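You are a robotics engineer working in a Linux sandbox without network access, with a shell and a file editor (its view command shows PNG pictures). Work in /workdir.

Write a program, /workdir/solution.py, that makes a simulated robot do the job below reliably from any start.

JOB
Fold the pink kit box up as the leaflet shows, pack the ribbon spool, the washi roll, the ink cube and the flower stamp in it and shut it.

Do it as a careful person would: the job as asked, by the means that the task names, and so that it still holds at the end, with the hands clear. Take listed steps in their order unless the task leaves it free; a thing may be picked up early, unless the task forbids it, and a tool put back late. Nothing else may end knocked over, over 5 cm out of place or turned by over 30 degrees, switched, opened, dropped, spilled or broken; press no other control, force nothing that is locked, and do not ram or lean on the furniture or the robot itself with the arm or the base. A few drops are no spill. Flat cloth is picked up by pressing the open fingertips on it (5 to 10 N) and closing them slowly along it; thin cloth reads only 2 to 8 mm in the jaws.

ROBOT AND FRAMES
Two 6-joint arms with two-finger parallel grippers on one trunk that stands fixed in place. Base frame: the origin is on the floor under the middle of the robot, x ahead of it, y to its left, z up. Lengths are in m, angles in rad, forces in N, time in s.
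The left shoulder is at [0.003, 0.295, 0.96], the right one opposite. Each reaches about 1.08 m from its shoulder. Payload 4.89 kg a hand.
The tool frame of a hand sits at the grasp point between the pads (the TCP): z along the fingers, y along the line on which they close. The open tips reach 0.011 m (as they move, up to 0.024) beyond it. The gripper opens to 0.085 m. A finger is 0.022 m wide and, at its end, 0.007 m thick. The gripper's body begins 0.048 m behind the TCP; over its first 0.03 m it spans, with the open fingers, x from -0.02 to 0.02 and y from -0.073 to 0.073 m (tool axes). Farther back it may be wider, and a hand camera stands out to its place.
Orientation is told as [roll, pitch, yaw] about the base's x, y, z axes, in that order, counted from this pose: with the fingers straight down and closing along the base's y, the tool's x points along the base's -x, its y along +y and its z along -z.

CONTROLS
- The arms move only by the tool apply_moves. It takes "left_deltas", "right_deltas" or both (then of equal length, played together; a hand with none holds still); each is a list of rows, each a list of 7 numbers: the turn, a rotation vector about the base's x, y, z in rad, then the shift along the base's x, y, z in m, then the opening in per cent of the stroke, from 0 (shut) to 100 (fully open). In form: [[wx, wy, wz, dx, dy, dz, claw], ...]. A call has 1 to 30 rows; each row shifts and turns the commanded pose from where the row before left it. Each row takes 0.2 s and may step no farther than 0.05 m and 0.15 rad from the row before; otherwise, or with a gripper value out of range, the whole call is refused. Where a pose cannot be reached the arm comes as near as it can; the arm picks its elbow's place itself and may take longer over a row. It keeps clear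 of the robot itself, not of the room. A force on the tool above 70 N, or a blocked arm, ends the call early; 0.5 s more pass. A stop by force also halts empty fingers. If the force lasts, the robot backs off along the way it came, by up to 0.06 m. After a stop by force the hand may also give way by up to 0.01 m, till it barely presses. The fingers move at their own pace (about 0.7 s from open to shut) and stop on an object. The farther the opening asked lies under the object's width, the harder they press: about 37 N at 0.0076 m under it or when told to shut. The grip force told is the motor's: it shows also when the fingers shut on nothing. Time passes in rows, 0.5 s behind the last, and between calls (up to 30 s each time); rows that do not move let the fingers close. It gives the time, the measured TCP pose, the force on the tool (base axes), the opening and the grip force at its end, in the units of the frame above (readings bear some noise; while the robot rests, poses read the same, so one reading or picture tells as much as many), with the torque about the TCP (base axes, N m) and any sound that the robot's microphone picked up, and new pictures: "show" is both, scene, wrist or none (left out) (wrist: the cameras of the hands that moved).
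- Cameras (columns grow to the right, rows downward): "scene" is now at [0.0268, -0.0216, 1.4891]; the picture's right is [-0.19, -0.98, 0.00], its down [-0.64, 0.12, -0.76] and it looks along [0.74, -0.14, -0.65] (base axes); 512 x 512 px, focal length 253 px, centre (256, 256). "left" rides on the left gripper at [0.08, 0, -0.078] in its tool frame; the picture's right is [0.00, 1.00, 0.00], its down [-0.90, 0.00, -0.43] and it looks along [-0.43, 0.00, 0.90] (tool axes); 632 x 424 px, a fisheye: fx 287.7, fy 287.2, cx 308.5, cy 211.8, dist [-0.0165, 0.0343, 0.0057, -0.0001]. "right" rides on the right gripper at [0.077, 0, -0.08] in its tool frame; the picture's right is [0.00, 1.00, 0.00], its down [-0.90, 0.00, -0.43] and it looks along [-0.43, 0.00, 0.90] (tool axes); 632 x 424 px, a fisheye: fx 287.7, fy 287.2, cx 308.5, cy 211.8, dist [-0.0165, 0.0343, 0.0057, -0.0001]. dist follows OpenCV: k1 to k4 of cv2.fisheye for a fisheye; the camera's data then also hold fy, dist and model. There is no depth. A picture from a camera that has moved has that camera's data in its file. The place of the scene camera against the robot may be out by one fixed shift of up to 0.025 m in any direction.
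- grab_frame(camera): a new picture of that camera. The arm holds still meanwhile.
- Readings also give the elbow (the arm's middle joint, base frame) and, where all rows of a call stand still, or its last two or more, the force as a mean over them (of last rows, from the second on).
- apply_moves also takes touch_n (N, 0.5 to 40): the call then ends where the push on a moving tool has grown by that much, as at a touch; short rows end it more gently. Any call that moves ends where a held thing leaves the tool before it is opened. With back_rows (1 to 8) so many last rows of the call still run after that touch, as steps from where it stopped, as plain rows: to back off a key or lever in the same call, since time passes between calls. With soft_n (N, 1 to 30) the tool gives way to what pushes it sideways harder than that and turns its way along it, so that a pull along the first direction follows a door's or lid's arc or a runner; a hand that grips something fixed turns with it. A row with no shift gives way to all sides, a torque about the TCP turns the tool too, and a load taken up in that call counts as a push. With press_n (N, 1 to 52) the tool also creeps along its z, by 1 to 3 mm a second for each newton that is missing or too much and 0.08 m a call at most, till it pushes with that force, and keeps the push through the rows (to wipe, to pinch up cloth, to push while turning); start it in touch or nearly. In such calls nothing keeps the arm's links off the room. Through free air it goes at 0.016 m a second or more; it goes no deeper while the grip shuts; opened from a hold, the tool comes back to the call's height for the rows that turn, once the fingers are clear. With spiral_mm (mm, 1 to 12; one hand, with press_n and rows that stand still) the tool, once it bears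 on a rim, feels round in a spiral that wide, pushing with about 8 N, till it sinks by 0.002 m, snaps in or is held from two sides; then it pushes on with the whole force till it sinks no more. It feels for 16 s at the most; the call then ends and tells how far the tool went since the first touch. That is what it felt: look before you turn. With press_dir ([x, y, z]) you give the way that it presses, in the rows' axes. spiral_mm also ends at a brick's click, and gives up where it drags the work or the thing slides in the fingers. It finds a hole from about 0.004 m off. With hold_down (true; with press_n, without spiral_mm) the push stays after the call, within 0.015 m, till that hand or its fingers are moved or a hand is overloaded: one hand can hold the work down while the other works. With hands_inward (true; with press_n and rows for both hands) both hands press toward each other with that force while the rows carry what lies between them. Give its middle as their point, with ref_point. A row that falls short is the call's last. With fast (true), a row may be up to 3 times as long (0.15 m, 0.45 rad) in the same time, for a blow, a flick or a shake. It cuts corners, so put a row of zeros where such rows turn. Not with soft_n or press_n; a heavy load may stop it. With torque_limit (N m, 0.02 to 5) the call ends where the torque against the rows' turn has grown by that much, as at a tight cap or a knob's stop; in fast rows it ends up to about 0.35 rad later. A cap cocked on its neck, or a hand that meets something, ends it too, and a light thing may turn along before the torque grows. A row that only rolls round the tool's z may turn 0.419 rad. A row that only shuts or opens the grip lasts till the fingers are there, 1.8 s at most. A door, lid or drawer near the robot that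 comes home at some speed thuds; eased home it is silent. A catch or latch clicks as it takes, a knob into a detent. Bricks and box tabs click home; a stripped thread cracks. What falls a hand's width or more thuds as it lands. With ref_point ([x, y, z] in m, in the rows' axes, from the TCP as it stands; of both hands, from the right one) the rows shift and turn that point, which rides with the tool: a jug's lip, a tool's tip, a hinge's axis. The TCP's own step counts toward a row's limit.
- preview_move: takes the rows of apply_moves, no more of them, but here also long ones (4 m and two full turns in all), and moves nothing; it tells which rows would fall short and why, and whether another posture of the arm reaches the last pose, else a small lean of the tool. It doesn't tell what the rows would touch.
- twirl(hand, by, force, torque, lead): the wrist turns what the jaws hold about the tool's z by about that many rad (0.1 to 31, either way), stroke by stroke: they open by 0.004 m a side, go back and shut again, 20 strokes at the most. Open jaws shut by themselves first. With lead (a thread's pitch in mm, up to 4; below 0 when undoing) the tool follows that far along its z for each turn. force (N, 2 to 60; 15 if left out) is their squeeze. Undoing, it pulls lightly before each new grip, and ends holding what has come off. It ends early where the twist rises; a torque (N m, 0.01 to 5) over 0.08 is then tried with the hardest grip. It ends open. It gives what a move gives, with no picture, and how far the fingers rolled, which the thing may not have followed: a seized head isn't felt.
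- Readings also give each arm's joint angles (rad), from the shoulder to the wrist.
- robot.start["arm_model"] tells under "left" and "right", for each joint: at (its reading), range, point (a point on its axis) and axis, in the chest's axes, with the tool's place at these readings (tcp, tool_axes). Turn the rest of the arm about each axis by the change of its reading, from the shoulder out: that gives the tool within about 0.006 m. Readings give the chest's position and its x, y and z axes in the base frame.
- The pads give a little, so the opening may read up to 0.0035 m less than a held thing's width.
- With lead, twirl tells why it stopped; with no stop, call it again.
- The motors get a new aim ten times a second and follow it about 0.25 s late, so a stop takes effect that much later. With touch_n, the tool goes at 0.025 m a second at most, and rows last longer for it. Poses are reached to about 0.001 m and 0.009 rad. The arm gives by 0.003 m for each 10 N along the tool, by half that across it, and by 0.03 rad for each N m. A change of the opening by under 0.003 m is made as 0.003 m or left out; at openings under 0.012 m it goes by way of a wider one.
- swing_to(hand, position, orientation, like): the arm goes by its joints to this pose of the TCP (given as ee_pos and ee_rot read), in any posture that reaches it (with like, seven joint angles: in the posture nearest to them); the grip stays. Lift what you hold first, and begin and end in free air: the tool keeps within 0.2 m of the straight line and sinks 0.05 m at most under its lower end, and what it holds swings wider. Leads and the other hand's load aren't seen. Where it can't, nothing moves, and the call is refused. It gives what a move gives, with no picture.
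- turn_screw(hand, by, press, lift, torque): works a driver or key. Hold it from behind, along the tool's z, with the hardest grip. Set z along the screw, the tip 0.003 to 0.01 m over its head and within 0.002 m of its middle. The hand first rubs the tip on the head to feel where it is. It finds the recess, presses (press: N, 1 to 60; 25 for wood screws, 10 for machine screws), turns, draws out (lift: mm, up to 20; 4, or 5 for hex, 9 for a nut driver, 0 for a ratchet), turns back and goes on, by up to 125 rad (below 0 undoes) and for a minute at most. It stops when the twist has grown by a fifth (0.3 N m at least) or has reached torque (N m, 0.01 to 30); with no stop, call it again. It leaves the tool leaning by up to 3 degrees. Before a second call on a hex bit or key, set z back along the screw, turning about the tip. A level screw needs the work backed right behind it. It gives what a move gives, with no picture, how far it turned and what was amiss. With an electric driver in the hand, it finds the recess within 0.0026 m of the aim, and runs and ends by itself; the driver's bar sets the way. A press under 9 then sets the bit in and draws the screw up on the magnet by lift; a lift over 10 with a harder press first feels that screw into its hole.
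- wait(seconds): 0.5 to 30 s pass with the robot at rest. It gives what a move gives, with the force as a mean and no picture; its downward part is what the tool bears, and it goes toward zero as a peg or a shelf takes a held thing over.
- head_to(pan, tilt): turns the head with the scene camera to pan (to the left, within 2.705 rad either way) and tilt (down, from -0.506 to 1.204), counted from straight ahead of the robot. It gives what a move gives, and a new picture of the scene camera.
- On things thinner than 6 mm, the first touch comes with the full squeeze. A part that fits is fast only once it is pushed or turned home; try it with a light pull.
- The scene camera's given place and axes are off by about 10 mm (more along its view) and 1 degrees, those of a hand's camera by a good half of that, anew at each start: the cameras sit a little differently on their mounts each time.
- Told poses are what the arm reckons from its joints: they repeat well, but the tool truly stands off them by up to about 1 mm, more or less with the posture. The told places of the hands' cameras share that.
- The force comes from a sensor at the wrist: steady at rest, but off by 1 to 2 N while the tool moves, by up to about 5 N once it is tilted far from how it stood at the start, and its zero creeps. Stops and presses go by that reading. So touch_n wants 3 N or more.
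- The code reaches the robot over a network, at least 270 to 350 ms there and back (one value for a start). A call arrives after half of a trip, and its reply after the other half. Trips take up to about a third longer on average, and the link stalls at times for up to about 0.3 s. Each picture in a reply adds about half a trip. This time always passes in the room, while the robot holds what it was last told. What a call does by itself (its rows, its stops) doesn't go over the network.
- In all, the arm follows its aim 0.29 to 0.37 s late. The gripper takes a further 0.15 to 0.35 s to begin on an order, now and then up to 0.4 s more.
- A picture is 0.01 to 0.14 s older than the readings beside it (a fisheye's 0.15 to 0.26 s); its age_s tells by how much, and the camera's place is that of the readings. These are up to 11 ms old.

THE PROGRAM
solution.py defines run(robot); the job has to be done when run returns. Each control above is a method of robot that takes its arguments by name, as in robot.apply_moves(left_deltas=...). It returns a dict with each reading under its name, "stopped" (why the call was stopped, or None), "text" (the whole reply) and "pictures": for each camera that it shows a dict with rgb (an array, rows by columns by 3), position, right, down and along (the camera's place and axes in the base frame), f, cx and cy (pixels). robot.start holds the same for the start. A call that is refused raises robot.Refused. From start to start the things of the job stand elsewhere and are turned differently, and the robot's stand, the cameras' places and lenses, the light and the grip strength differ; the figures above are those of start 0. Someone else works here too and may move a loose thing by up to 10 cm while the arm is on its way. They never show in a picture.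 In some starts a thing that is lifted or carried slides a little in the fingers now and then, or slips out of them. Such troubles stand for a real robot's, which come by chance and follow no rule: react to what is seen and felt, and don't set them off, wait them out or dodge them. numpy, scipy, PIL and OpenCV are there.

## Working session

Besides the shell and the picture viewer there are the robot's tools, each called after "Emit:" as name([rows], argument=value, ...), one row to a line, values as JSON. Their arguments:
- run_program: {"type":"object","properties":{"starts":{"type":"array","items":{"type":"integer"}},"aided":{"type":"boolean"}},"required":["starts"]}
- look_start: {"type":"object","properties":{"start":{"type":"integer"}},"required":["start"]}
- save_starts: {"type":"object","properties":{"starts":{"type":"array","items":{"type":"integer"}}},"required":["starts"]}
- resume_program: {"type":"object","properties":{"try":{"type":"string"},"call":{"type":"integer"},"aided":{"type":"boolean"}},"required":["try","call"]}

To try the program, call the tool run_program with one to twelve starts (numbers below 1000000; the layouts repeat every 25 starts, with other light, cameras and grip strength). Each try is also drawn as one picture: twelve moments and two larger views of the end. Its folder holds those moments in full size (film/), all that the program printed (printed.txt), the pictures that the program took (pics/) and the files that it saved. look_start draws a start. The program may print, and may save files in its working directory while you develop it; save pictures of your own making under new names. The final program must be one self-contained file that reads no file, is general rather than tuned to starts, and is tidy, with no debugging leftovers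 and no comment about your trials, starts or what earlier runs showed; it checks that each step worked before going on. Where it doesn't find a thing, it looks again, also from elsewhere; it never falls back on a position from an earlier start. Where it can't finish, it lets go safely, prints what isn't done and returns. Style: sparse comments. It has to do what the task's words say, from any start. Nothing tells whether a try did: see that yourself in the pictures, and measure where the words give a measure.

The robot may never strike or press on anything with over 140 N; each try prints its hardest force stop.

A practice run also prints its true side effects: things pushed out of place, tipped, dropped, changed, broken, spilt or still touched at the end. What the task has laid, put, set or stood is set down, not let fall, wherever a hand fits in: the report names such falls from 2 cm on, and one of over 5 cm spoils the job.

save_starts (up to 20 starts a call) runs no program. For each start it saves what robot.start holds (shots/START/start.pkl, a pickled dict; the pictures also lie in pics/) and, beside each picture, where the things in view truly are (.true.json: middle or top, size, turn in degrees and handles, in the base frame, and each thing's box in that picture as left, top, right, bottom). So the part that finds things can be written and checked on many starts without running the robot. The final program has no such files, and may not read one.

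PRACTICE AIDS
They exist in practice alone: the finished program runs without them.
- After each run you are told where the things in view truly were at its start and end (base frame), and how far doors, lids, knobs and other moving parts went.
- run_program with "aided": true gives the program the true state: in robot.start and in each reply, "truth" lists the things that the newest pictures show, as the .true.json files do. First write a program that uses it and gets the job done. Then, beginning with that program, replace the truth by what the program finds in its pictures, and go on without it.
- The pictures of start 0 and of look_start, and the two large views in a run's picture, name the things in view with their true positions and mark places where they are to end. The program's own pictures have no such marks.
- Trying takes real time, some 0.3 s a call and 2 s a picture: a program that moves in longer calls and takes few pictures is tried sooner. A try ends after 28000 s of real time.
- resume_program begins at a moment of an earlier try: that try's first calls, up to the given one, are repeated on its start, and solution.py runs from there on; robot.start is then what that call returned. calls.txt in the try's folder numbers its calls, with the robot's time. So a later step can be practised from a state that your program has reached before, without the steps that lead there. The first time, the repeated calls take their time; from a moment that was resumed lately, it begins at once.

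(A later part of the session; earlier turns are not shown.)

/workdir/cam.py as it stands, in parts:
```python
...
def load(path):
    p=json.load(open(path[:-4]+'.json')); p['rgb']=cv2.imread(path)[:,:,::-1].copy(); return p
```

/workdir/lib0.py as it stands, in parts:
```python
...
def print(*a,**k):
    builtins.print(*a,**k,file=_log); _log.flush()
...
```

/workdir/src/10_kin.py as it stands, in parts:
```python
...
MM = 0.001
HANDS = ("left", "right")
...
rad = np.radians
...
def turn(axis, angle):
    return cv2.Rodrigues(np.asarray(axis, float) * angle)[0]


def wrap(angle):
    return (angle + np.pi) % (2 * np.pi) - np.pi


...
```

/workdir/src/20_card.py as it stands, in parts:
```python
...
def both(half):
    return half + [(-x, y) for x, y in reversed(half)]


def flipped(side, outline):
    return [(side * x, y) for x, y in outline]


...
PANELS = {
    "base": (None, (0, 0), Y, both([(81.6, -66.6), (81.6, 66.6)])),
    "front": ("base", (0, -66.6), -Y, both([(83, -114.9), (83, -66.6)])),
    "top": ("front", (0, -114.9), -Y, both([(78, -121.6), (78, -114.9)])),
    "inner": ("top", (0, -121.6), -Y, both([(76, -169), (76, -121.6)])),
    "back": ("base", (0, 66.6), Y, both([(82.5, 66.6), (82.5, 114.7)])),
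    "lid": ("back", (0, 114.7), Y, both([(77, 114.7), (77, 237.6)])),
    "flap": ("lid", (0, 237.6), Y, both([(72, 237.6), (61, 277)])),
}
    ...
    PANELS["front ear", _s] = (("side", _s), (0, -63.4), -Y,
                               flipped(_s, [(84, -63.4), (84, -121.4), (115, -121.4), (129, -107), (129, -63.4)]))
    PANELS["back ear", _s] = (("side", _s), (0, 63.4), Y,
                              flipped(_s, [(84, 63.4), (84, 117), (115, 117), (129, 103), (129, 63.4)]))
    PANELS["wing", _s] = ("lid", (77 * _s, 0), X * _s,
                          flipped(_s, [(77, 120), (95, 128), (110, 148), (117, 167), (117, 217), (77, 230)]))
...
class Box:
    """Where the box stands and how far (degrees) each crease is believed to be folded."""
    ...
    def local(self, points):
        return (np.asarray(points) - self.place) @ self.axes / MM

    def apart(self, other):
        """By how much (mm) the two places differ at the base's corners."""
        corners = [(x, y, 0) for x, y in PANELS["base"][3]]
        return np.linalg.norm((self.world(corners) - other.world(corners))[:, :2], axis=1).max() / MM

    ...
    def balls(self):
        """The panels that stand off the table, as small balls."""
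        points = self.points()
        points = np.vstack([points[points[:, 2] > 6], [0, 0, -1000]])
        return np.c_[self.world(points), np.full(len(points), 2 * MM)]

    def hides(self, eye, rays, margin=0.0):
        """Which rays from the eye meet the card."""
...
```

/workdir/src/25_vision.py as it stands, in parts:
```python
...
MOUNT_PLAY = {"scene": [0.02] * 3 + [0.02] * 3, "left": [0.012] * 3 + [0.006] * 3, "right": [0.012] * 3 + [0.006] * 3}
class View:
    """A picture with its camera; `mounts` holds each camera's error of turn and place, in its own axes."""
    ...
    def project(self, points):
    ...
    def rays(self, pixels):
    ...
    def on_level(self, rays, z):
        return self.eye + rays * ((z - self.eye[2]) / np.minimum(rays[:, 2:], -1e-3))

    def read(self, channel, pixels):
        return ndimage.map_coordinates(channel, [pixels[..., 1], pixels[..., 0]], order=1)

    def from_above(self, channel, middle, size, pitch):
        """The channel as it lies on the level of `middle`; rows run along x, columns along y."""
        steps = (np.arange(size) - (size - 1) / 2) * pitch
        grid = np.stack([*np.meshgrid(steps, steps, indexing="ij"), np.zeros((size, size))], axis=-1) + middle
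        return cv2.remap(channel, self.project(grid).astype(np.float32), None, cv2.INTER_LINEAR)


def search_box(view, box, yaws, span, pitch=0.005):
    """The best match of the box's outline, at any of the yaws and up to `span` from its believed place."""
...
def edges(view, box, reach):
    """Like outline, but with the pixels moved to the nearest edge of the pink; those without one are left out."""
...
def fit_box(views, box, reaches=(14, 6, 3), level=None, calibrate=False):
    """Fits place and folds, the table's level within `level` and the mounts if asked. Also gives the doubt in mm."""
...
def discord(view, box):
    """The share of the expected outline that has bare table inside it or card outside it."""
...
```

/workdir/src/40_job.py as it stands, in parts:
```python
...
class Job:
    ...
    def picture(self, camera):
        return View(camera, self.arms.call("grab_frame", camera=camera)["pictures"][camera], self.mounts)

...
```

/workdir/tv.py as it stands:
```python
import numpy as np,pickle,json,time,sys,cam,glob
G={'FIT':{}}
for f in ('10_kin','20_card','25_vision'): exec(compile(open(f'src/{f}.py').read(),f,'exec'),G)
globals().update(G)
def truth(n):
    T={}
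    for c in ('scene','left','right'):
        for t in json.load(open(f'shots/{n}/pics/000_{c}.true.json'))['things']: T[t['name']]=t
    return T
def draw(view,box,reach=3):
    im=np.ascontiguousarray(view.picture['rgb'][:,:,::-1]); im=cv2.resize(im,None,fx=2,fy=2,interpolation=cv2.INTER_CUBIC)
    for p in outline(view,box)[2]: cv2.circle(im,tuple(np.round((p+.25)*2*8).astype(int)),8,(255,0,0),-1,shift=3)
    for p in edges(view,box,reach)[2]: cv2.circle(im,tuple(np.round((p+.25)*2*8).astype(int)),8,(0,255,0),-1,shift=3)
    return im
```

View /workdir/v.png

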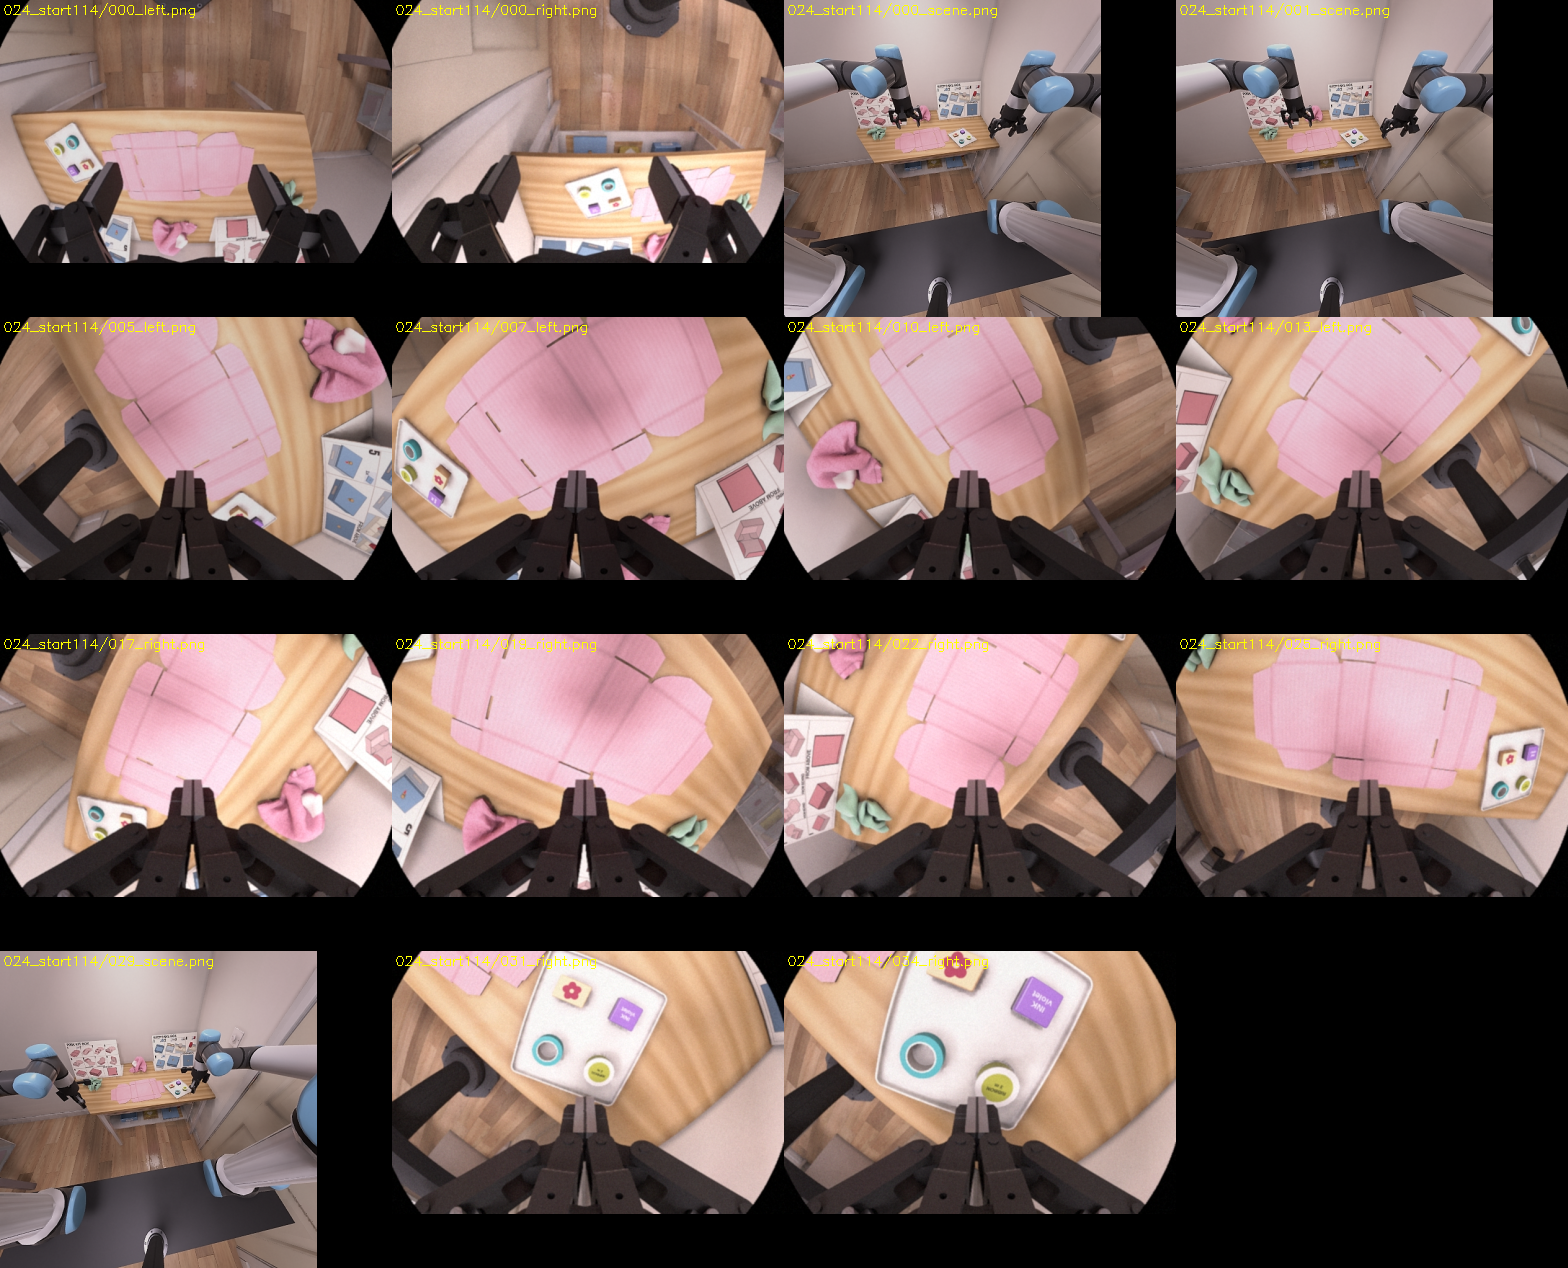

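```bash
cd /workdir && cat >> tv.py <<'E'
def run_views(run,mounts=None):
    m=mounts if mounts is not None else {k:np.zeros(6) for k in MOUNT_PLAY}
    out=[]
    for f in sorted(glob.glob(f'runs/{run}/pics/*.png')):
        b=f.split('/')[-1][:-4]
        if b.startswith('000'): continue
        p=cam.load(f); p['position']=np.array(p['position'])
        v=View(b[4:],p,m); v.tag=b; out.append(v)
    return out
def true_box(n):
    T=truth(n%25)['pink kit box']; return Box(T['centre'][:2]+[0.74],rad(T['yaw']))
def true_fine(n):
    """place and yaw from the centres of all the flat panels"""
    T=truth(n%25); b=true_box(n)
    P=[];Q=[]
    for k,t in T.items():
        if 'pivot' in t and k.startswith('pink'):
            P.append(t['pivot'][:2]); 
    return b
E
cat > /tmp/c1.py <<'E'
exec(open('tv.py').read())
res={}
for n in (100,101,104,107,108,109,113,114,115,119,121,123):
    vs=run_views(f'024_start{n}'); t=time.time()
    sc,box=search_box(vs[0],Box([.75,.05,.74],0),rad(range(0,360,6)),.5,.008)
    sc,box=search_box(vs[1],box,box.yaw+rad(np.arange(-9,10,1.5)),.05,.004)
    box,d=fit_box(vs[1:10],box,(14,8,4,3),level=0.02,calibrate=True)
    tb=true_box(n); F=G['FIT']
    print(n,'err',tb.local(box.place).round(1),round(np.degrees(wrap(box.yaw-tb.yaw)),2),'n',F['n'],'rms %.2f'%F['rms'],'sig',(F['sigma'][:3]*1e3).round(1),'t%.1f'%(time.time()-t),[ (vs[0].mounts[h][3:]*1e3).round(0).tolist() for h in HANDS])
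    errs=[]
    for v in vs[1:9]:
        b,d=fit_box([v],box); errs.append(round(b.apart(box),1))
    print('    single',errs,[round(discord(v,box),2) for v in vs[1:10]])
    for v in vs[1:9]:
        names,pts,pix,nor=edges(v,box,4)
        got=box.local(v.on_level(v.rays(pix),box.place[2]+0.002))
        for nm,p,g in zip(names,pts,got):
            res.setdefault((str(nm),round(p[0]),round(p[1])),[]).append(g[:2]-p[:2])
    pickle.dump((box.__dict__,vs[0].mounts),open(f'/tmp/cal{n}.pkl','wb'))
im=np.full((1000,620,3),255,np.uint8)
for (nm,x,y),d in res.items():
    if len(d)>8:
        d=np.median(d,0); a=np.array([x*2+310,620-y*2]); b=a+d*[20,-20]
        cv2.circle(im,tuple(a.astype(int)),2,(0,0,0),-1); cv2.line(im,tuple(a.astype(int)),tuple(b.astype(int)),(0,0,255),1)
cv2.imwrite('v.png',im)
E
python3 /tmp/c1.py | sed 's/np.float64//g'
```

```text
100 err [ 0.6  0.8 -0.4] 0.66 n 1779 rms 0.79 sig [0.5 0.3 2.8] t2.0 [[-2.0, -0.0, 8.0], [-4.0, -6.0, -1.0]]
    single [(0.2), (0.6), (0.5), (0.3), (0.1), (0.3), (0.4), (0.5)] [(0.02), (0.04), (0.03), (0.02), (0.02), (0.02), (0.03), (0.02), (0.02)]
101 err [ 0.7  1.7 -7.8] -0.13 n 1255 rms 0.89 sig [0.4 0.6 2.3] t4.0 [[-3.0, -1.0, -1.0], [3.0, -2.0, 7.0]]
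    single [(0.3), (0.6), (0.3), (0.4), (1.2), (1.1), (1.1), (0.9)] [(0.13), (0.19), (0.18), (0.13), (0.3), (0.3), (0.22), (0.15), (0.12)]
104 err [-0.2  1.1  1.4] 0.2 n 1757 rms 0.89 sig [0.4 0.3 0.7] t1.7 [[2.0, 7.0, -10.0], [1.0, -2.0, -5.0]]
    single [(0.3), (0.3), (0.1), (0.6), (0.3), (0.8), (0.3), (0.4)] [(0.03), (0.07), (0.09), (0.07), (0.04), (0.06), (0.04), (0.04), (0.05)]
107 err [ 0.5  0.6 -3.2] -0.07 n 1807 rms 0.86 sig [0.3 0.3 0.5] t1.8 [[2.0, -3.0, 1.0], [-2.0, -2.0, 5.0]]
    single [(0.4), (0.3), (0.1), (0.3), (0.6), (0.5), (0.5), (0.7)] [(0.02), (0.02), (0.02), (0.01), (0.02), (0.02), (0.02), (0.01), (0.02)]
108 err [-0.2 -0.4  0.5] -0.75 n 1775 rms 0.94 sig [0.3 0.3 1.5] t1.9 [[2.0, 4.0, 4.0], [1.0, 4.0, -1.0]]
    single [(1.9), (0.6), (1.6), (2.0), (0.5), (1.2), (1.2), (0.5)] [(0.02), (0.06), (0.02), (0.02), (0.02), (0.02), (0.02), (0.02), (0.05)]
109 err [-0.2  0.7  0.7] 0.22 n 1713 rms 0.89 sig [0.3 0.4 4.1] t1.7 [[2.0, -2.0, 10.0], [4.0, 4.0, -11.0]]
    single [(1.1), (1.1), (0.7), (1.2), (1.2), (0.6), (0.7), (0.9)] [(0.02), (0.02), (0.03), (0.02), (0.04), (0.02), (0.02), (0.02), (0.01)]
113 err [1.5 0.9 2.8] 0.69 n 1692 rms 1.06 sig [0.3 0.2 4.1] t3.9 [[1.0, 4.0, -5.0], [4.0, -2.0, 6.0]]
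    single [(1.4), (1.8), (1.4), (1.6), (1.3), (1.6), (1.9), (2.2)] [(0.06), (0.17), (0.02), (0.06), (0.06), (0.03), (0.05), (0.05), (0.02)]
114 err [-1.2  0.4  6. ] -0.58 n 1674 rms 0.97 sig [0.5 0.2 2.8] t1.9 [[4.0, 5.0, 1.0], [1.0, 11.0, 2.0]]
    single [(1.8), (0.9), (0.9), (1.7), (2.1), (0.7), (0.8), (1.2)] [(0.05), (0.09), (0.11), (0.11), (0.1), (0.1), (0.14), (0.04), (0.01)]
115 err [0.2 0.9 1.6] -0.75 n 1705 rms 0.85 sig [0.3 0.3 2. ] t1.6 [[2.0, 1.0, -0.0], [4.0, -3.0, 1.0]]
    single [(0.6), (0.5), (0.3), (0.5), (0.2), (0.7), (0.1), (0.4)] [(0.02), (0.02), (0.03), (0.02), (0.02), (0.03), (0.02), (0.02), (0.06)]
119 err [-0.6  0.4  2.5] -1.04 n 1696 rms 0.88 sig [0.5 0.3 2.2] t3.0 [[3.0, -1.0, 2.0], [-3.0, 9.0, -8.0]]
    single [(1.4), (1.1), (0.5), (0.4), (1.4), (0.4), (0.9), (1.0)] [(0.02), (0.02), (0.02), (0.02), (0.01), (0.02), (0.02), (0.02), (0.01)]
121 err [0.  0.4 1.1] -0.13 n 1776 rms 0.84 sig [0.3 0.5 2.1] t2.2 [[1.0, -4.0, -5.0], [-2.0, 0.0, 6.0]]
    single [(0.8), (0.6), (0.6), (0.5), (0.6), (0.4), (0.6), (0.5)] [(0.05), (0.06), (0.07), (0.05), (0.05), (0.12), (0.05), (0.02), (0.12)]
123 err [ 0.1 -0.8 -4.7] -0.71 n 1864 rms 0.83 sig [0.3 0.4 2.2] t3.8 [[-0.0, -8.0, 4.0], [3.0, -5.0, -3.0]]
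    single [(0.6), (0.8), (0.6), (0.7), (0.8), (0.7), (0.6), (0.5)] [(0.02), (0.06), (0.02), (0.02), (0.02), (0.02), (0.02), (0.02), (0.01)]
```

View /workdir/v.png

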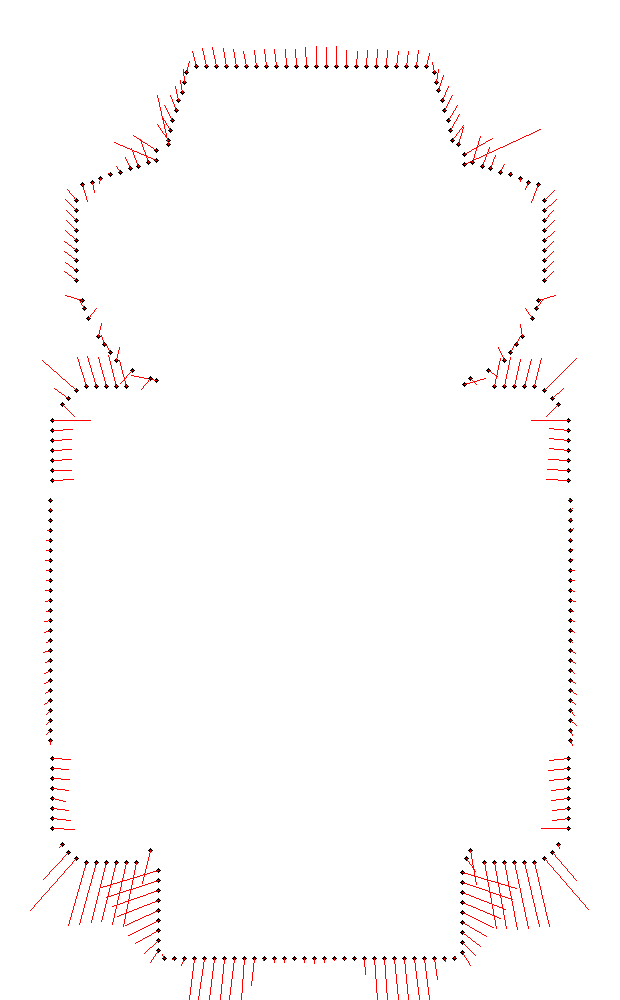

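```bash
cd /workdir && python3 - <<'E'
s=open('tv.py').read()
a=s.index('def true_fine'); s=s[:a]+'''
CEN={'left side':(-105.6,0),'right side':(105.6,0),'front wall':(0,-90.7),'wall top':(0,-118.2),'inner wall':(0,-145.5),'back wall':(0,90.7),'lid':(0,176.2),'lid flap':(0,257.5),
'left front ear':(-105.6,-92.5),'right front ear':(105.6,-92.5),'left back ear':(-105.6,89),'right back ear':(105.6,89),'left lid wing':(-95,178),'right lid wing':(95,178)}
def true_fine(n):
    T=truth(n%25); P=[(0,0)];Q=[T['pink kit box']['centre'][:2]]
    for k,t in T.items():
        if k[13:] in CEN and 'pivot' in t: P.append(CEN[k[13:]]); Q.append(t['centre'][:2])
    P=np.array(P)*MM;Q=np.array(Q); p=P-P.mean(0);q=Q-Q.mean(0)
    yaw=np.arctan2(np.sum(p[:,0]*q[:,1]-p[:,1]*q[:,0]),np.sum(p*q))
    return Box([*(Q.mean(0)-turn(Z,yaw)[:2,:2]@P.mean(0)),0.74],yaw)
'''
open('tv.py','w').write(s)
p='src/20_card.py'; s=open(p).read()
s=s.replace("both([(76, -169), (76, -121.6)])","both([(77, -169), (77, -121.6)])")
s=s.replace("both([(72, 237.6), (61, 277)])","both([(73, 237.6), (61, 277.5)])")
s=s.replace("[(84, -63.4), (84, -121.4), (115, -121.4), (129, -107), (129, -63.4)]","[(84, -63.4), (84, -124.5), (116, -124.5), (128, -111), (128, -63.4)]")
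s=s.replace("[(84, 63.4), (84, 117), (115, 117), (129, 103), (129, 63.4)]","[(84, 63.4), (84, 118), (116, 118), (128, 105), (128, 63.4)]")
s=s.replace('''    PANELS["wing", _s]''','''    PANELS["tab", _s] = ("inner", (0, -169), -Y, flipped(_s, [(27, -169), (28, -172), (61, -172), (62, -169)]))
    PANELS["wing", _s]''')
open(p,'w').write(s)
E
cat > /tmp/c2.py <<'E'
exec(open('tv.py').read())
acc={}
for n in range(25):
    b=true_fine(n); T=truth(n)
    for k,t in T.items():
        if k[13:] in CEN and 'pivot' in t: acc.setdefault(k[13:],[]).append(np.r_[b.local(t['centre'])[:2],b.local(t['pivot'])[:2]])
for k,v in acc.items(): print(k,np.mean(v,0).round(1))
res={}
for n in (100,101,104,107,108,109,113,114,115,119,121,123):
    vs=run_views(f'024_start{n}'); t=time.time(); tb=true_fine(n)
    box=Box(tb.place+[.003,.003,0],tb.yaw+.01)
    box,d=fit_box(vs[1:10],box,(14,8,4,3,3),level=0.0005,calibrate=True)
    F=G['FIT']
    print(n,'err',tb.local(box.place).round(1),round(np.degrees(wrap(box.yaw-tb.yaw)),2),'n',F['n'],'rms %.2f'%F['rms'],end=' ')
    print([float(round(fit_box([v],box)[0].apart(tb),1)) for v in vs[1:9]])
    for v in vs[1:9]:
        names,pts,pix,nor=edges(v,box,4)
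        got=tb.local(v.on_level(v.rays(pix),0.7428))
        for nm,p,g in zip(names,pts,got):
            res.setdefault((str(nm),round(p[0]),round(p[1])),[]).append(g[:2]-p[:2])
    pickle.dump((box.__dict__,vs[0].mounts),open(f'/tmp/cal{n}.pkl','wb'))
im=np.full((1000,620,3),255,np.uint8)
for (nm,x,y),d in res.items():
    if len(d)>8:
        d=np.median(d,0); a=np.array([x*2+310,600-y*2]); b=a+d*[20,-20]
        cv2.circle(im,tuple(a.astype(int)),2,(0,0,0),-1); cv2.line(im,tuple(a.astype(int)),tuple(b.astype(int)),(0,0,255),1)
cv2.imwrite('v.png',cv2.resize(im,None,fx=.7,fy=.7,interpolation=cv2.INTER_AREA))
E
python3 /tmp/c2.py
```

```text
left side [-105.7   -0.4  -81.7   -0.3]
inner wall [   0.  -145.4    0.2 -121.6]
left front ear [-105.4  -92.6 -106.3  -63.6]
left back ear [-105.5   89.8 -106.3   62.8]
wall top [ 1.000e-01 -1.182e+02  2.000e-01 -1.150e+02]
front wall [  0.  -91.1  -0.1 -66.8]
left lid wing [-95.  178.7 -77.2 176.1]
right front ear [105.6 -92.7 106.4 -63.6]
back wall [-0.  90.5 -0.1 66.3]
right side [105.7  -0.4  81.7  -0.3]
lid flap [  0.  256.8   0.  237.2]
lid [-1.000e-01  1.759e+02  1.000e-01  1.144e+02]
right lid wing [ 94.8 178.7  77.  176.2]
right back ear [105.5  89.7 106.2  62.8]
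100 err [ 0.4  0.6 -0. ] 0.31 n 1862 rms 0.56 [1.3, 1.0, 1.4, 0.9, 1.4, 1.4, 1.4, 1.2]
101 err [-0.   1.1 -0.3] 0.18 n 1317 rms 0.72 [1.3, 1.3, 1.1, 1.3, 1.4, 1.9, 1.7, 1.9]
104 err [-0.3  0.9  0.5] -0.1 n 1807 rms 0.63 [0.8, 0.8, 0.9, 0.7, 1.7, 2.1, 1.6, 1.3]
107 err [-0.   0.1 -1.3] 0.31 n 1888 rms 0.66 [1.0, 1.2, 0.9, 0.8, 1.4, 1.4, 1.3, 1.2]
108 err [-0.5 -0.7  0.1] -1.06 n 1864 rms 0.74 [2.9, 2.5, 2.8, 3.2, 3.1, 3.7, 3.4, 3.4]
109 err [-0.1  0.6  0. ] -0.25 n 1790 rms 0.68 [1.8, 1.9, 1.5, 2.0, 0.9, 0.7, 1.1, 1.0]
113 err [1.1 1.3 0. ] 0.31 n 1772 rms 0.90 [4.6, 3.9, 3.8, 4.1, 1.3, 1.1, 0.9, 0.8]
114 err [-1.3  0.5  0.2] -0.92 n 1756 rms 0.81 [4.4, 3.9, 3.6, 4.4, 2.9, 2.3, 2.3, 2.5]
115 err [-0.3  1.   0.1] -0.5 n 1807 rms 0.59 [2.3, 2.2, 2.5, 2.3, 1.9, 1.3, 1.9, 1.6]
119 err [-0.7  0.5  0.1] -0.59 n 1774 rms 0.71 [3.2, 2.6, 2.1, 2.6, 1.2, 1.8, 1.6, 1.4]
121 err [ 0.1  0.1 -0. ] 0.34 n 1853 rms 0.60 [1.2, 1.6, 1.1, 1.3, 1.0, 1.1, 0.9, 1.1]
123 err [-0.2 -1.2 -0.2] -0.72 n 1954 rms 0.63 [2.5, 2.8, 2.6, 2.4, 2.3, 2.3, 3.0, 2.5]
```

View /workdir/v.png

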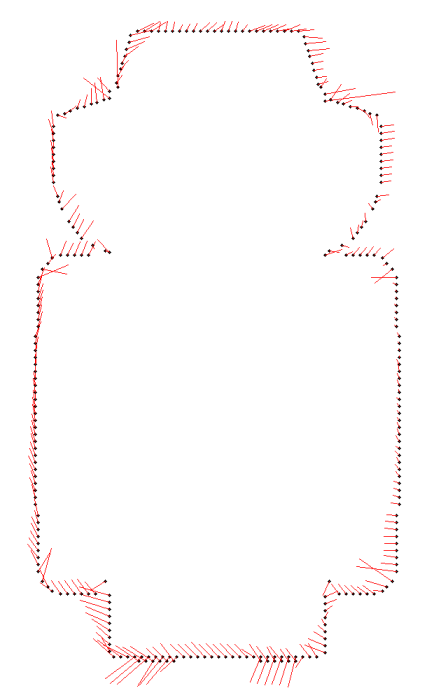

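```bash
cd /workdir && cat > src/27_table.py <<'E'


# ---------------------------------------------------------------- the table

CELL, CELLS = 0.005, 281
CLUTTER = 0.05  # height allowed for whatever lies on the table


class Table:
    """The bare part of the table top, its front edge, and the limits behind it and at its right end."""

    def __init__(self, views, box):
        self.middle = box.place.copy()
        steps = (np.arange(CELLS) - CELLS // 2) * CELL
        cells = np.stack([*np.meshgrid(steps, steps, indexing="ij"), np.zeros((CELLS, CELLS))], axis=-1) + self.middle
        blank = box.hides(box.place + 100 * Z, (cells - box.place - 100 * Z).reshape(-1, 3), 4).reshape(CELLS, CELLS)
        around = ndimage.binary_dilation(blank, iterations=10) & ~blank
        seen, bare = np.zeros((2, CELLS, CELLS))
        for view in views:
            pink, red, light, wood = (view.from_above(channel, self.middle, CELLS, CELL)
                                      for channel in (view.pink, view.red, view.light, view.wood))
            sample = around & (wood > 0.5)
            if sample.sum() > 100:
                lit = (light > 0.3 * np.median(light[sample])) / np.linalg.norm(cells - view.eye, axis=-1) ** 2
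                seen += lit
                bare += lit * ((abs(pink - np.median(pink[sample])) < 0.022) & (red > 0.02))
        top = ndimage.binary_closing(blank | (bare > 0.55 * seen + 1e-6), iterations=1)
        labels, _ = ndimage.label(ndimage.binary_opening(top, iterations=2))
        top = labels == labels[CELLS // 2, CELLS // 2]
        self.inward, self.front = self.front_edge(cells[top & ~ndimage.binary_erosion(top)])
        self.along = np.cross(Z, self.inward)
        depth = self.depth(cells)
        top &= depth > 0
        self.back, self.end = np.percentile(depth[top], 99.5), np.percentile(cells[top] @ self.along, 0.2)
        self.free = ndimage.distance_transform_edt(top | (depth < 0.02)) * CELL - CELL / 2
        FIT.update(top=top, share=bare / (seen + 1e-6))

    def front_edge(self, border):
        """The line on the robot's side that most of the border follows: its inward normal and offset."""
        bearing, best = math.atan2(self.middle[1], self.middle[0]), (0, None)
        for normal in map(heading, bearing + rad(np.arange(-60, 60, 0.5))):
            offsets = border @ normal
            counts, bins = np.histogram(offsets, self.middle @ normal + np.arange(-0.5, 0, CELL))
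            counts = np.convolve(counts, np.ones(3), "same")
            if counts.max() > best[0]:
                best = (counts.max(), border[abs(offsets - bins[counts.argmax()] - CELL / 2) < 2 * CELL])
        centre = best[1].mean(0)
        normal = np.r_[np.linalg.svd((best[1] - centre)[:, :2], full_matrices=False)[2][1], 0.0]
        normal *= np.sign(normal @ self.middle)
        return normal, centre @ normal

    def depth(self, points):
        return points @ self.inward - self.front

    def distance(self, points):
        """How far the points lie, seen from above, from the nearest thing on the table."""
        return ndimage.map_coordinates(self.free, (points - self.middle)[:, :2].T / CELL + CELLS // 2, order=1, mode="nearest")

    def room_to_walls(self, balls):
        centres, radii = balls[:, :3], balls[:, 3]
        return (np.minimum(self.back - self.depth(centres), centres @ self.along - self.end) - radii).min()

    def room(self, balls):
        above = np.maximum(balls[:, 2] - self.middle[2] - CLUTTER, 0)
        return min((np.hypot(self.distance(balls[:, :3]), above) - balls[:, 3]).min(), self.room_to_walls(balls))
E
sed -i "s/('10_kin','20_card','25_vision')/('10_kin','20_card','25_vision','27_table')/" tv.py
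cat > /tmp/c3.py <<'E'
exec(open('tv.py').read())
ims=[]
for n in (100,101,104,107,108,109,113,114,115,119,121,123):
    d,m=pickle.load(open(f'/tmp/cal{n}.pkl','rb')); box=Box(d['place'],d['yaw'])
    vs=run_views(f'024_start{n}',m); t=time.time()
    T=Table(vs[1:10],box)
    print(n,T.inward.round(3),round(T.front,3),round(T.back,3),round(T.end,3),'t%.1f'%(time.time()-t))
    v=vs[9]; im=v.from_above(np.asarray(v.picture['rgb']),box.place,CELLS,CELL)[:,:,::-1].copy()
    top=G['FIT']['top']; im[top&~ndimage.binary_erosion(top)]=(0,255,0)
    sh=np.dstack([(G['FIT']['share']*255).astype(np.uint8)]*3)
    ims.append(np.vstack([im[::-1,::-1][50:220],sh[::-1,::-1][50:220]]))
cv2.imwrite('v.png',cv2.resize(np.vstack([np.hstack(ims[i:i+4]) for i in range(0,12,4)]),None,fx=1.3,fy=1.3))
E
python3 /tmp/c3.py
```

```text
100 [ 1.     0.007 -0.   ] 0.628 0.546 -0.692 t1.2
101 [ 1. -0. -0.] 0.581 0.582 -0.683 t1.3
104 [ 0.701  0.713 -0.   ] 0.573 0.603 -0.843 t1.2
107 [0.705 0.709 0.   ] 0.578 0.593 -0.743 t1.3
108 [ 1.    -0.012 -0.   ] 0.579 0.6 -0.624 t2.0
109 [ 1.    -0.004 -0.   ] 0.58 0.592 -0.632 t1.4
113 [ 1.     0.006 -0.   ] 0.629 0.593 -0.596 t1.2
114 [ 1.    -0.014 -0.   ] 0.629 0.593 -0.573 t1.0
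115 [ 1.    -0.008 -0.   ] 0.58 0.59 -0.63 t1.0
119 [ 1.    -0.012 -0.   ] 0.628 0.59 -0.573 t1.3
121 [ 1.     0.002 -0.   ] 0.58 0.592 -0.584 t1.3
123 [ 1.    -0.009 -0.   ] 0.63 0.594 -0.629 t1.4
```

View /workdir/v.png

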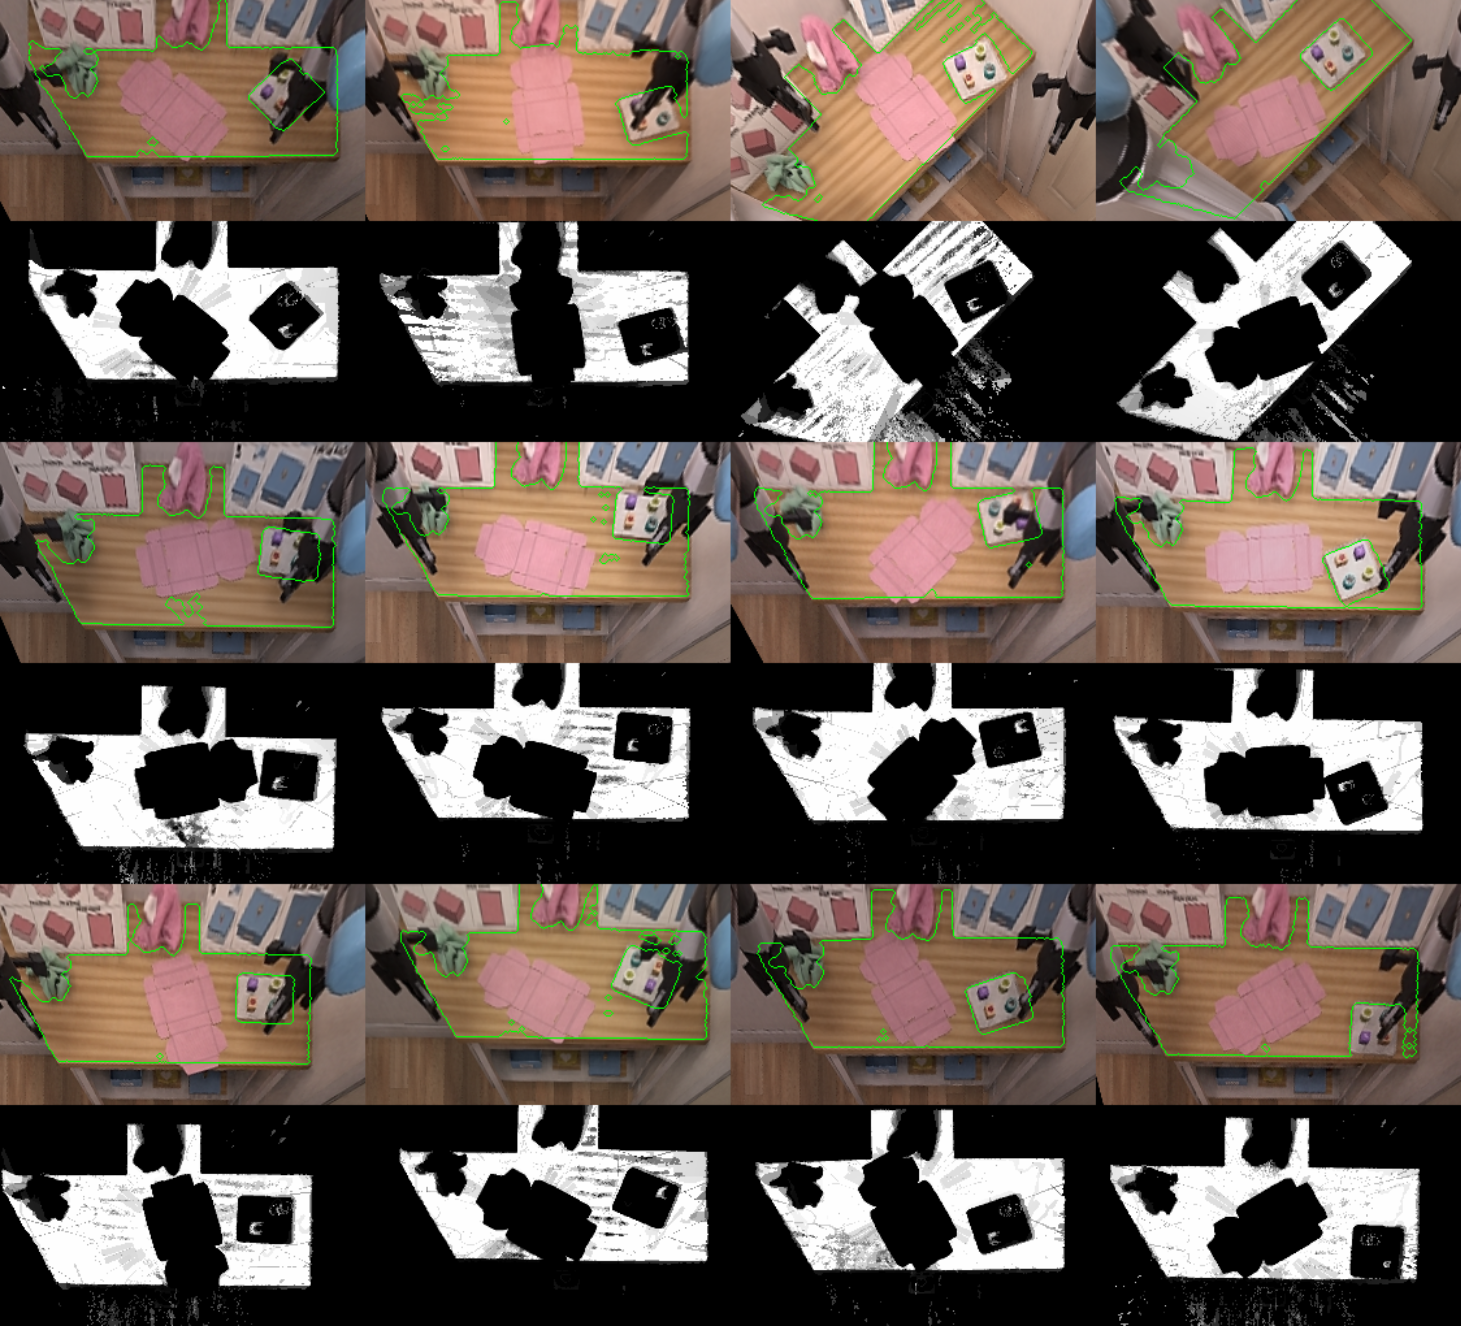

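```bash
cd /workdir && python3 - <<'E'
p='src/27_table.py'; s=open(p).read()
a=s.index('        seen, bare = np.zeros'); b=s.index('    def front_edge')
s=s[:a]+'''        seen, alike, woody = np.zeros((3, CELLS, CELLS))
        for view in views:
            pink, red, light, wood = (view.from_above(channel, self.middle, CELLS, CELL)
                                      for channel in (view.pink, view.red, view.light, view.wood))
            sample = around & (wood > 0.5)
            if sample.sum() > 100:
                weight = (light > 0.3 * np.median(light[sample])) / np.linalg.norm(cells - view.eye, axis=-1) ** 2
                seen += weight
                alike += weight * (red > 0.02) * (abs(pink - np.median(pink[sample])) < 0.022)
                woody += weight * (red > 0.02) * (pink < 0.55 * np.median(pink[sample]))
        top = self.patch(blank | (alike > 0.55 * seen))
        self.inward, self.front = self.front_edge(cells[top & ~ndimage.binary_erosion(top)])
        self.along = np.cross(Z, self.inward)
        depth, along = self.depth(cells), cells @ self.along
        top = self.patch((blank | (woody > 0.5 * seen)) & (depth > 0))
        strips = np.round(along[top] / 0.02).astype(int)
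        self.back = np.median(ndimage.maximum(depth[top], strips - strips.min(), np.unique(strips - strips.min())))
        self.end = np.percentile(along[top], 0.2)
        self.free = ndimage.distance_transform_edt(top | (depth < 0.02)) * CELL - CELL / 2
        FIT.update(top=top, share=woody / (seen + 1e-6))

    @staticmethod
    def patch(mask):
        labels, _ = ndimage.label(ndimage.binary_opening(ndimage.binary_closing(mask, iterations=2), iterations=2))
        return labels == labels[CELLS // 2, CELLS // 2]

'''+s[b:]
open(p,'w').write(s)
E
sed -i 's/ims.append(np.vstack(\[im\[::-1,::-1\]\[50:220\],sh\[::-1,::-1\]\[50:220\]\]))/ims.append(im[::-1,::-1][50:220])/; s/fx=1.3,fy=1.3/fx=1.15,fy=1.15/' /tmp/c3.py; python3 /tmp/c3.py
cat > /tmp/g1.py <<'E'
exec(open('tv.py').read())
rows=[]
for n in (100,101,108,114,115,121,123):
    d,m=pickle.load(open(f'/tmp/cal{n}.pkl','rb')); vs=run_views(f'024_start{n}',m)
    T=truth(n%25); row=[]
    for k in ('ribbon spool','washi roll','ink cube','flower stamp'):
        for v in vs[10:12]:
            c=np.array(T[k]['centre']); c[2]=T[k]['foot_top_z'][1]
            row.append(v.from_above(np.asarray(v.picture['rgb']),c,141,0.0005)[::-1,::-1,::-1])
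    rows.append(np.hstack(row))
    v=vs[10]
    def at(k,off): 
        c=np.array(T[k]['centre']); c[2]=T[k]['foot_top_z'][1]; y=rad(T[k]['yaw'])
        p=v.project((c+turn(Z,y)@np.r_[off,0]*MM)[None]); return '(%.2f %.2f %3.0f)'%(v.read(v.red,p)[0],v.read(v.yellow,p)[0],v.read(v.light,p)[0])
    print(n,'label',at('ribbon spool',(0,-11)),'rim',at('ribbon spool',(19,0)),'teal',at('washi roll',(18,0)),'ink',at('ink cube',(13,13)),'flower',at('flower stamp',(0,6)),'top',at('flower stamp',(17,11)),'tray',at('ink cube',(0,35)))
cv2.imwrite('v2.png',np.vstack(rows))
E
python3 /tmp/g1.py
```

```text
100 [ 1.     0.007 -0.   ] 0.628 0.42 -0.696 t0.9
101 [ 1. -0. -0.] 0.581 0.417 -0.688 t0.9
104 [ 0.701  0.713 -0.   ] 0.573 0.422 -0.847 t0.9
107 [0.704 0.71  0.   ] 0.577 0.425 -0.748 t0.8
108 [ 1.    -0.012 -0.   ] 0.579 0.423 -0.627 t0.9
109 [ 1.    -0.004 -0.   ] 0.58 0.422 -0.637 t1.0
113 [ 1.     0.006 -0.   ] 0.629 0.422 -0.6 t0.9
114 [ 1.    -0.014 -0.   ] 0.629 0.419 -0.574 t1.1
115 [ 1.    -0.008 -0.   ] 0.58 0.423 -0.635 t1.0
119 [ 1.    -0.012 -0.   ] 0.628 0.422 -0.581 t0.9
121 [ 1.     0.002 -0.   ] 0.58 0.421 -0.588 t0.8
123 [ 1.    -0.009 -0.   ] 0.63 0.423 -0.63 t1.1
100 label (0.04 0.20 310) rim (0.04 0.02 479) teal (-0.14 0.01 222) ink (0.11 -0.14 325) flower (0.30 -0.04 198) top (0.10 0.08 377) tray (0.05 0.02 455)
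101 label (0.01 0.18 561) rim (0.00 -0.00 760) teal (-0.13 -0.01 415) ink (0.08 -0.14 628) flower (0.27 -0.06 395) top (0.03 0.05 684) tray (0.00 0.00 762)
108 label (0.01 0.20 332) rim (0.02 -0.00 534) teal (-0.15 -0.01 279) ink (0.08 -0.14 400) flower (0.27 -0.06 252) top (0.07 0.06 462) tray (0.02 -0.00 545)
114 label (0.01 0.19 524) rim (0.01 -0.00 744) teal (-0.13 -0.01 562) ink (0.08 -0.13 592) flower (0.26 -0.07 417) top (0.02 0.03 696) tray (0.01 -0.00 739)
115 label (0.03 0.21 366) rim (0.04 0.02 576) teal (-0.15 0.02 291) ink (0.10 -0.12 430) flower (0.30 -0.04 277) top (0.09 0.08 508) tray (0.04 0.02 590)
121 label (0.02 0.21 376) rim (0.03 0.01 600) teal (-0.15 0.00 291) ink (0.09 -0.13 422) flower (0.29 -0.05 261) top (0.09 0.07 500) tray (0.03 0.01 580)
123 label (0.04 0.19 411) rim (0.05 0.01 626) teal (-0.15 0.00 305) ink (0.12 -0.15 385) flower (0.31 -0.05 227) top (0.11 0.07 418) tray (0.05 0.01 486)Traceback (most recent call last):
  File "/tmp/g1.py", line 16, in <module>
    cv2.imwrite('v2.png',np.vstack(rows))
                         ~~~~~~~~~^^^^^^
    return _nx.concatenate(arrs, 0, dtype=dtype, casting=casting)
           ~~~~~~~~~~~~~~~^^^^^^^^^^^^^^^^^^^^^^^^^^^^^^^^^^^^^^^
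ValueError: all the input array dimensions except for the concatenation axis must match exactly, but along dimension 1, the array at index 0 has size 1128 and the array at index 1 has size 564
```

View /workdir/v.png

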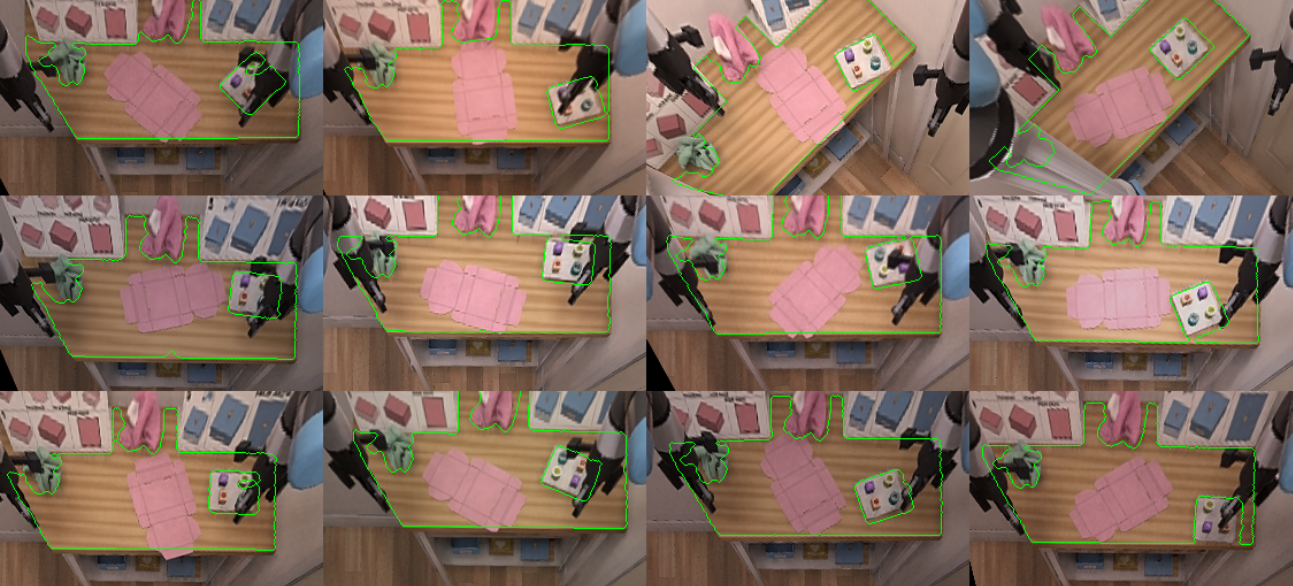

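View /workdir/v2.png

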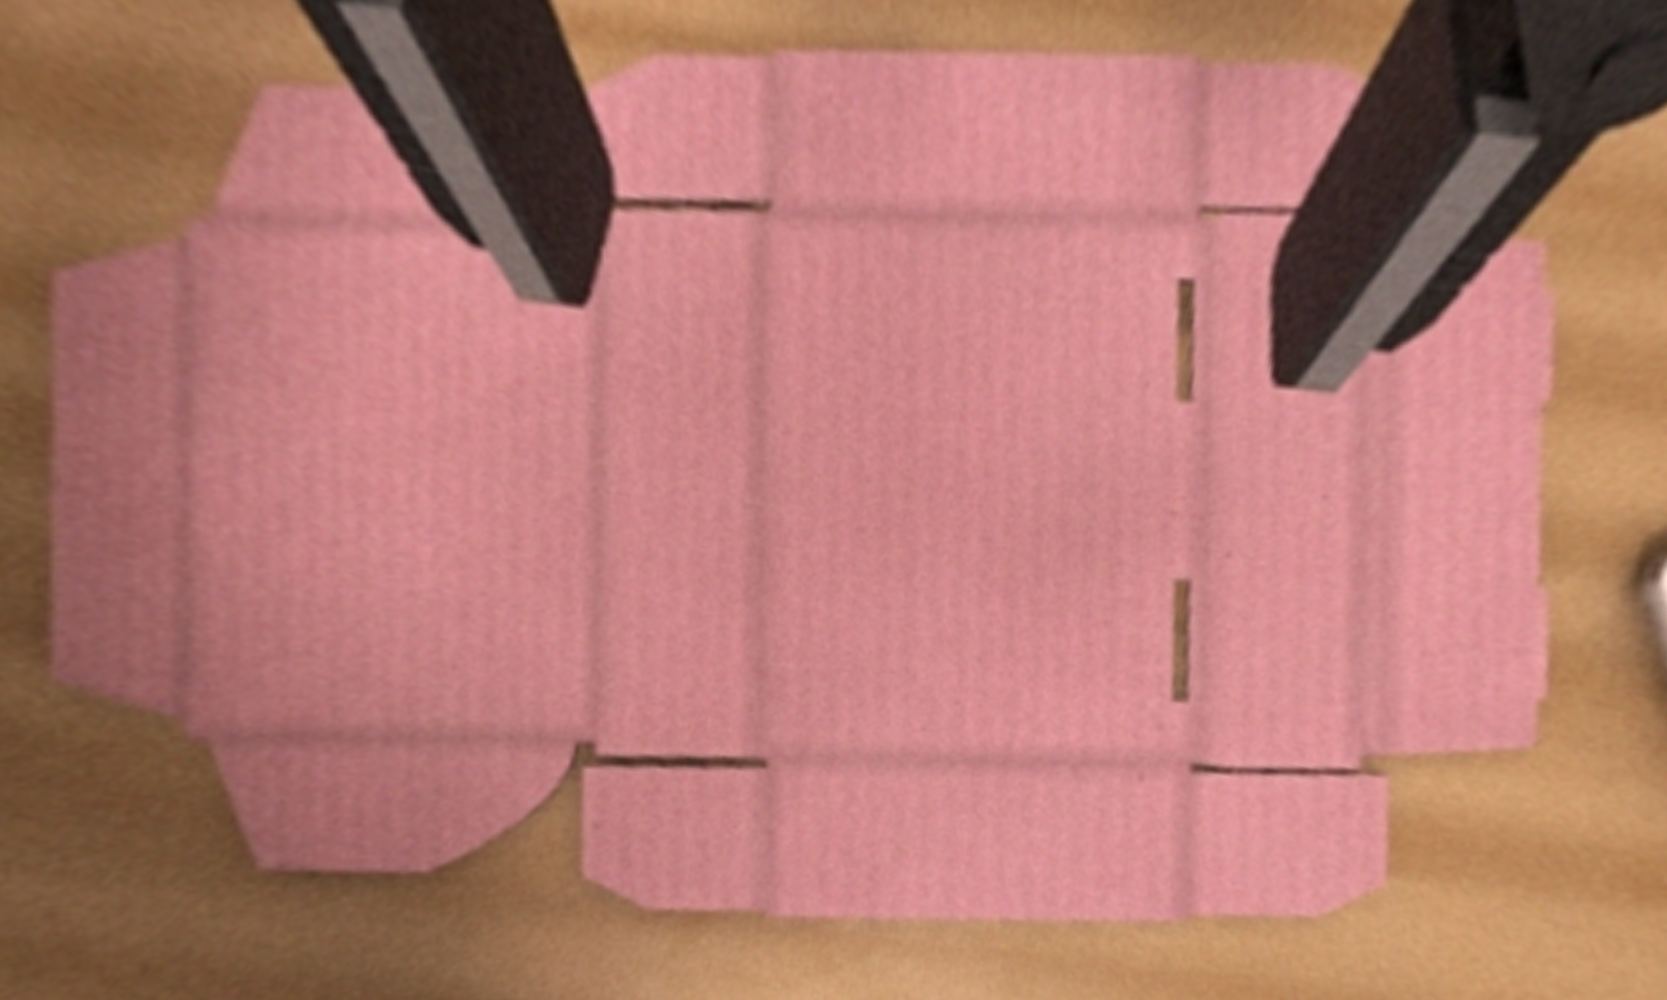

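```bash
cd /workdir && tail -4 runs/024_start101/log.txt runs/024_start123/log.txt | cut -c1-150; sed -i 's/for v in vs\[10:12\]:/for v in (vs[10],vs[-1]):/' /tmp/g1.py; python3 /tmp/g1.py >/dev/null
```

```text
tail: option used in invalid context -- 4
```

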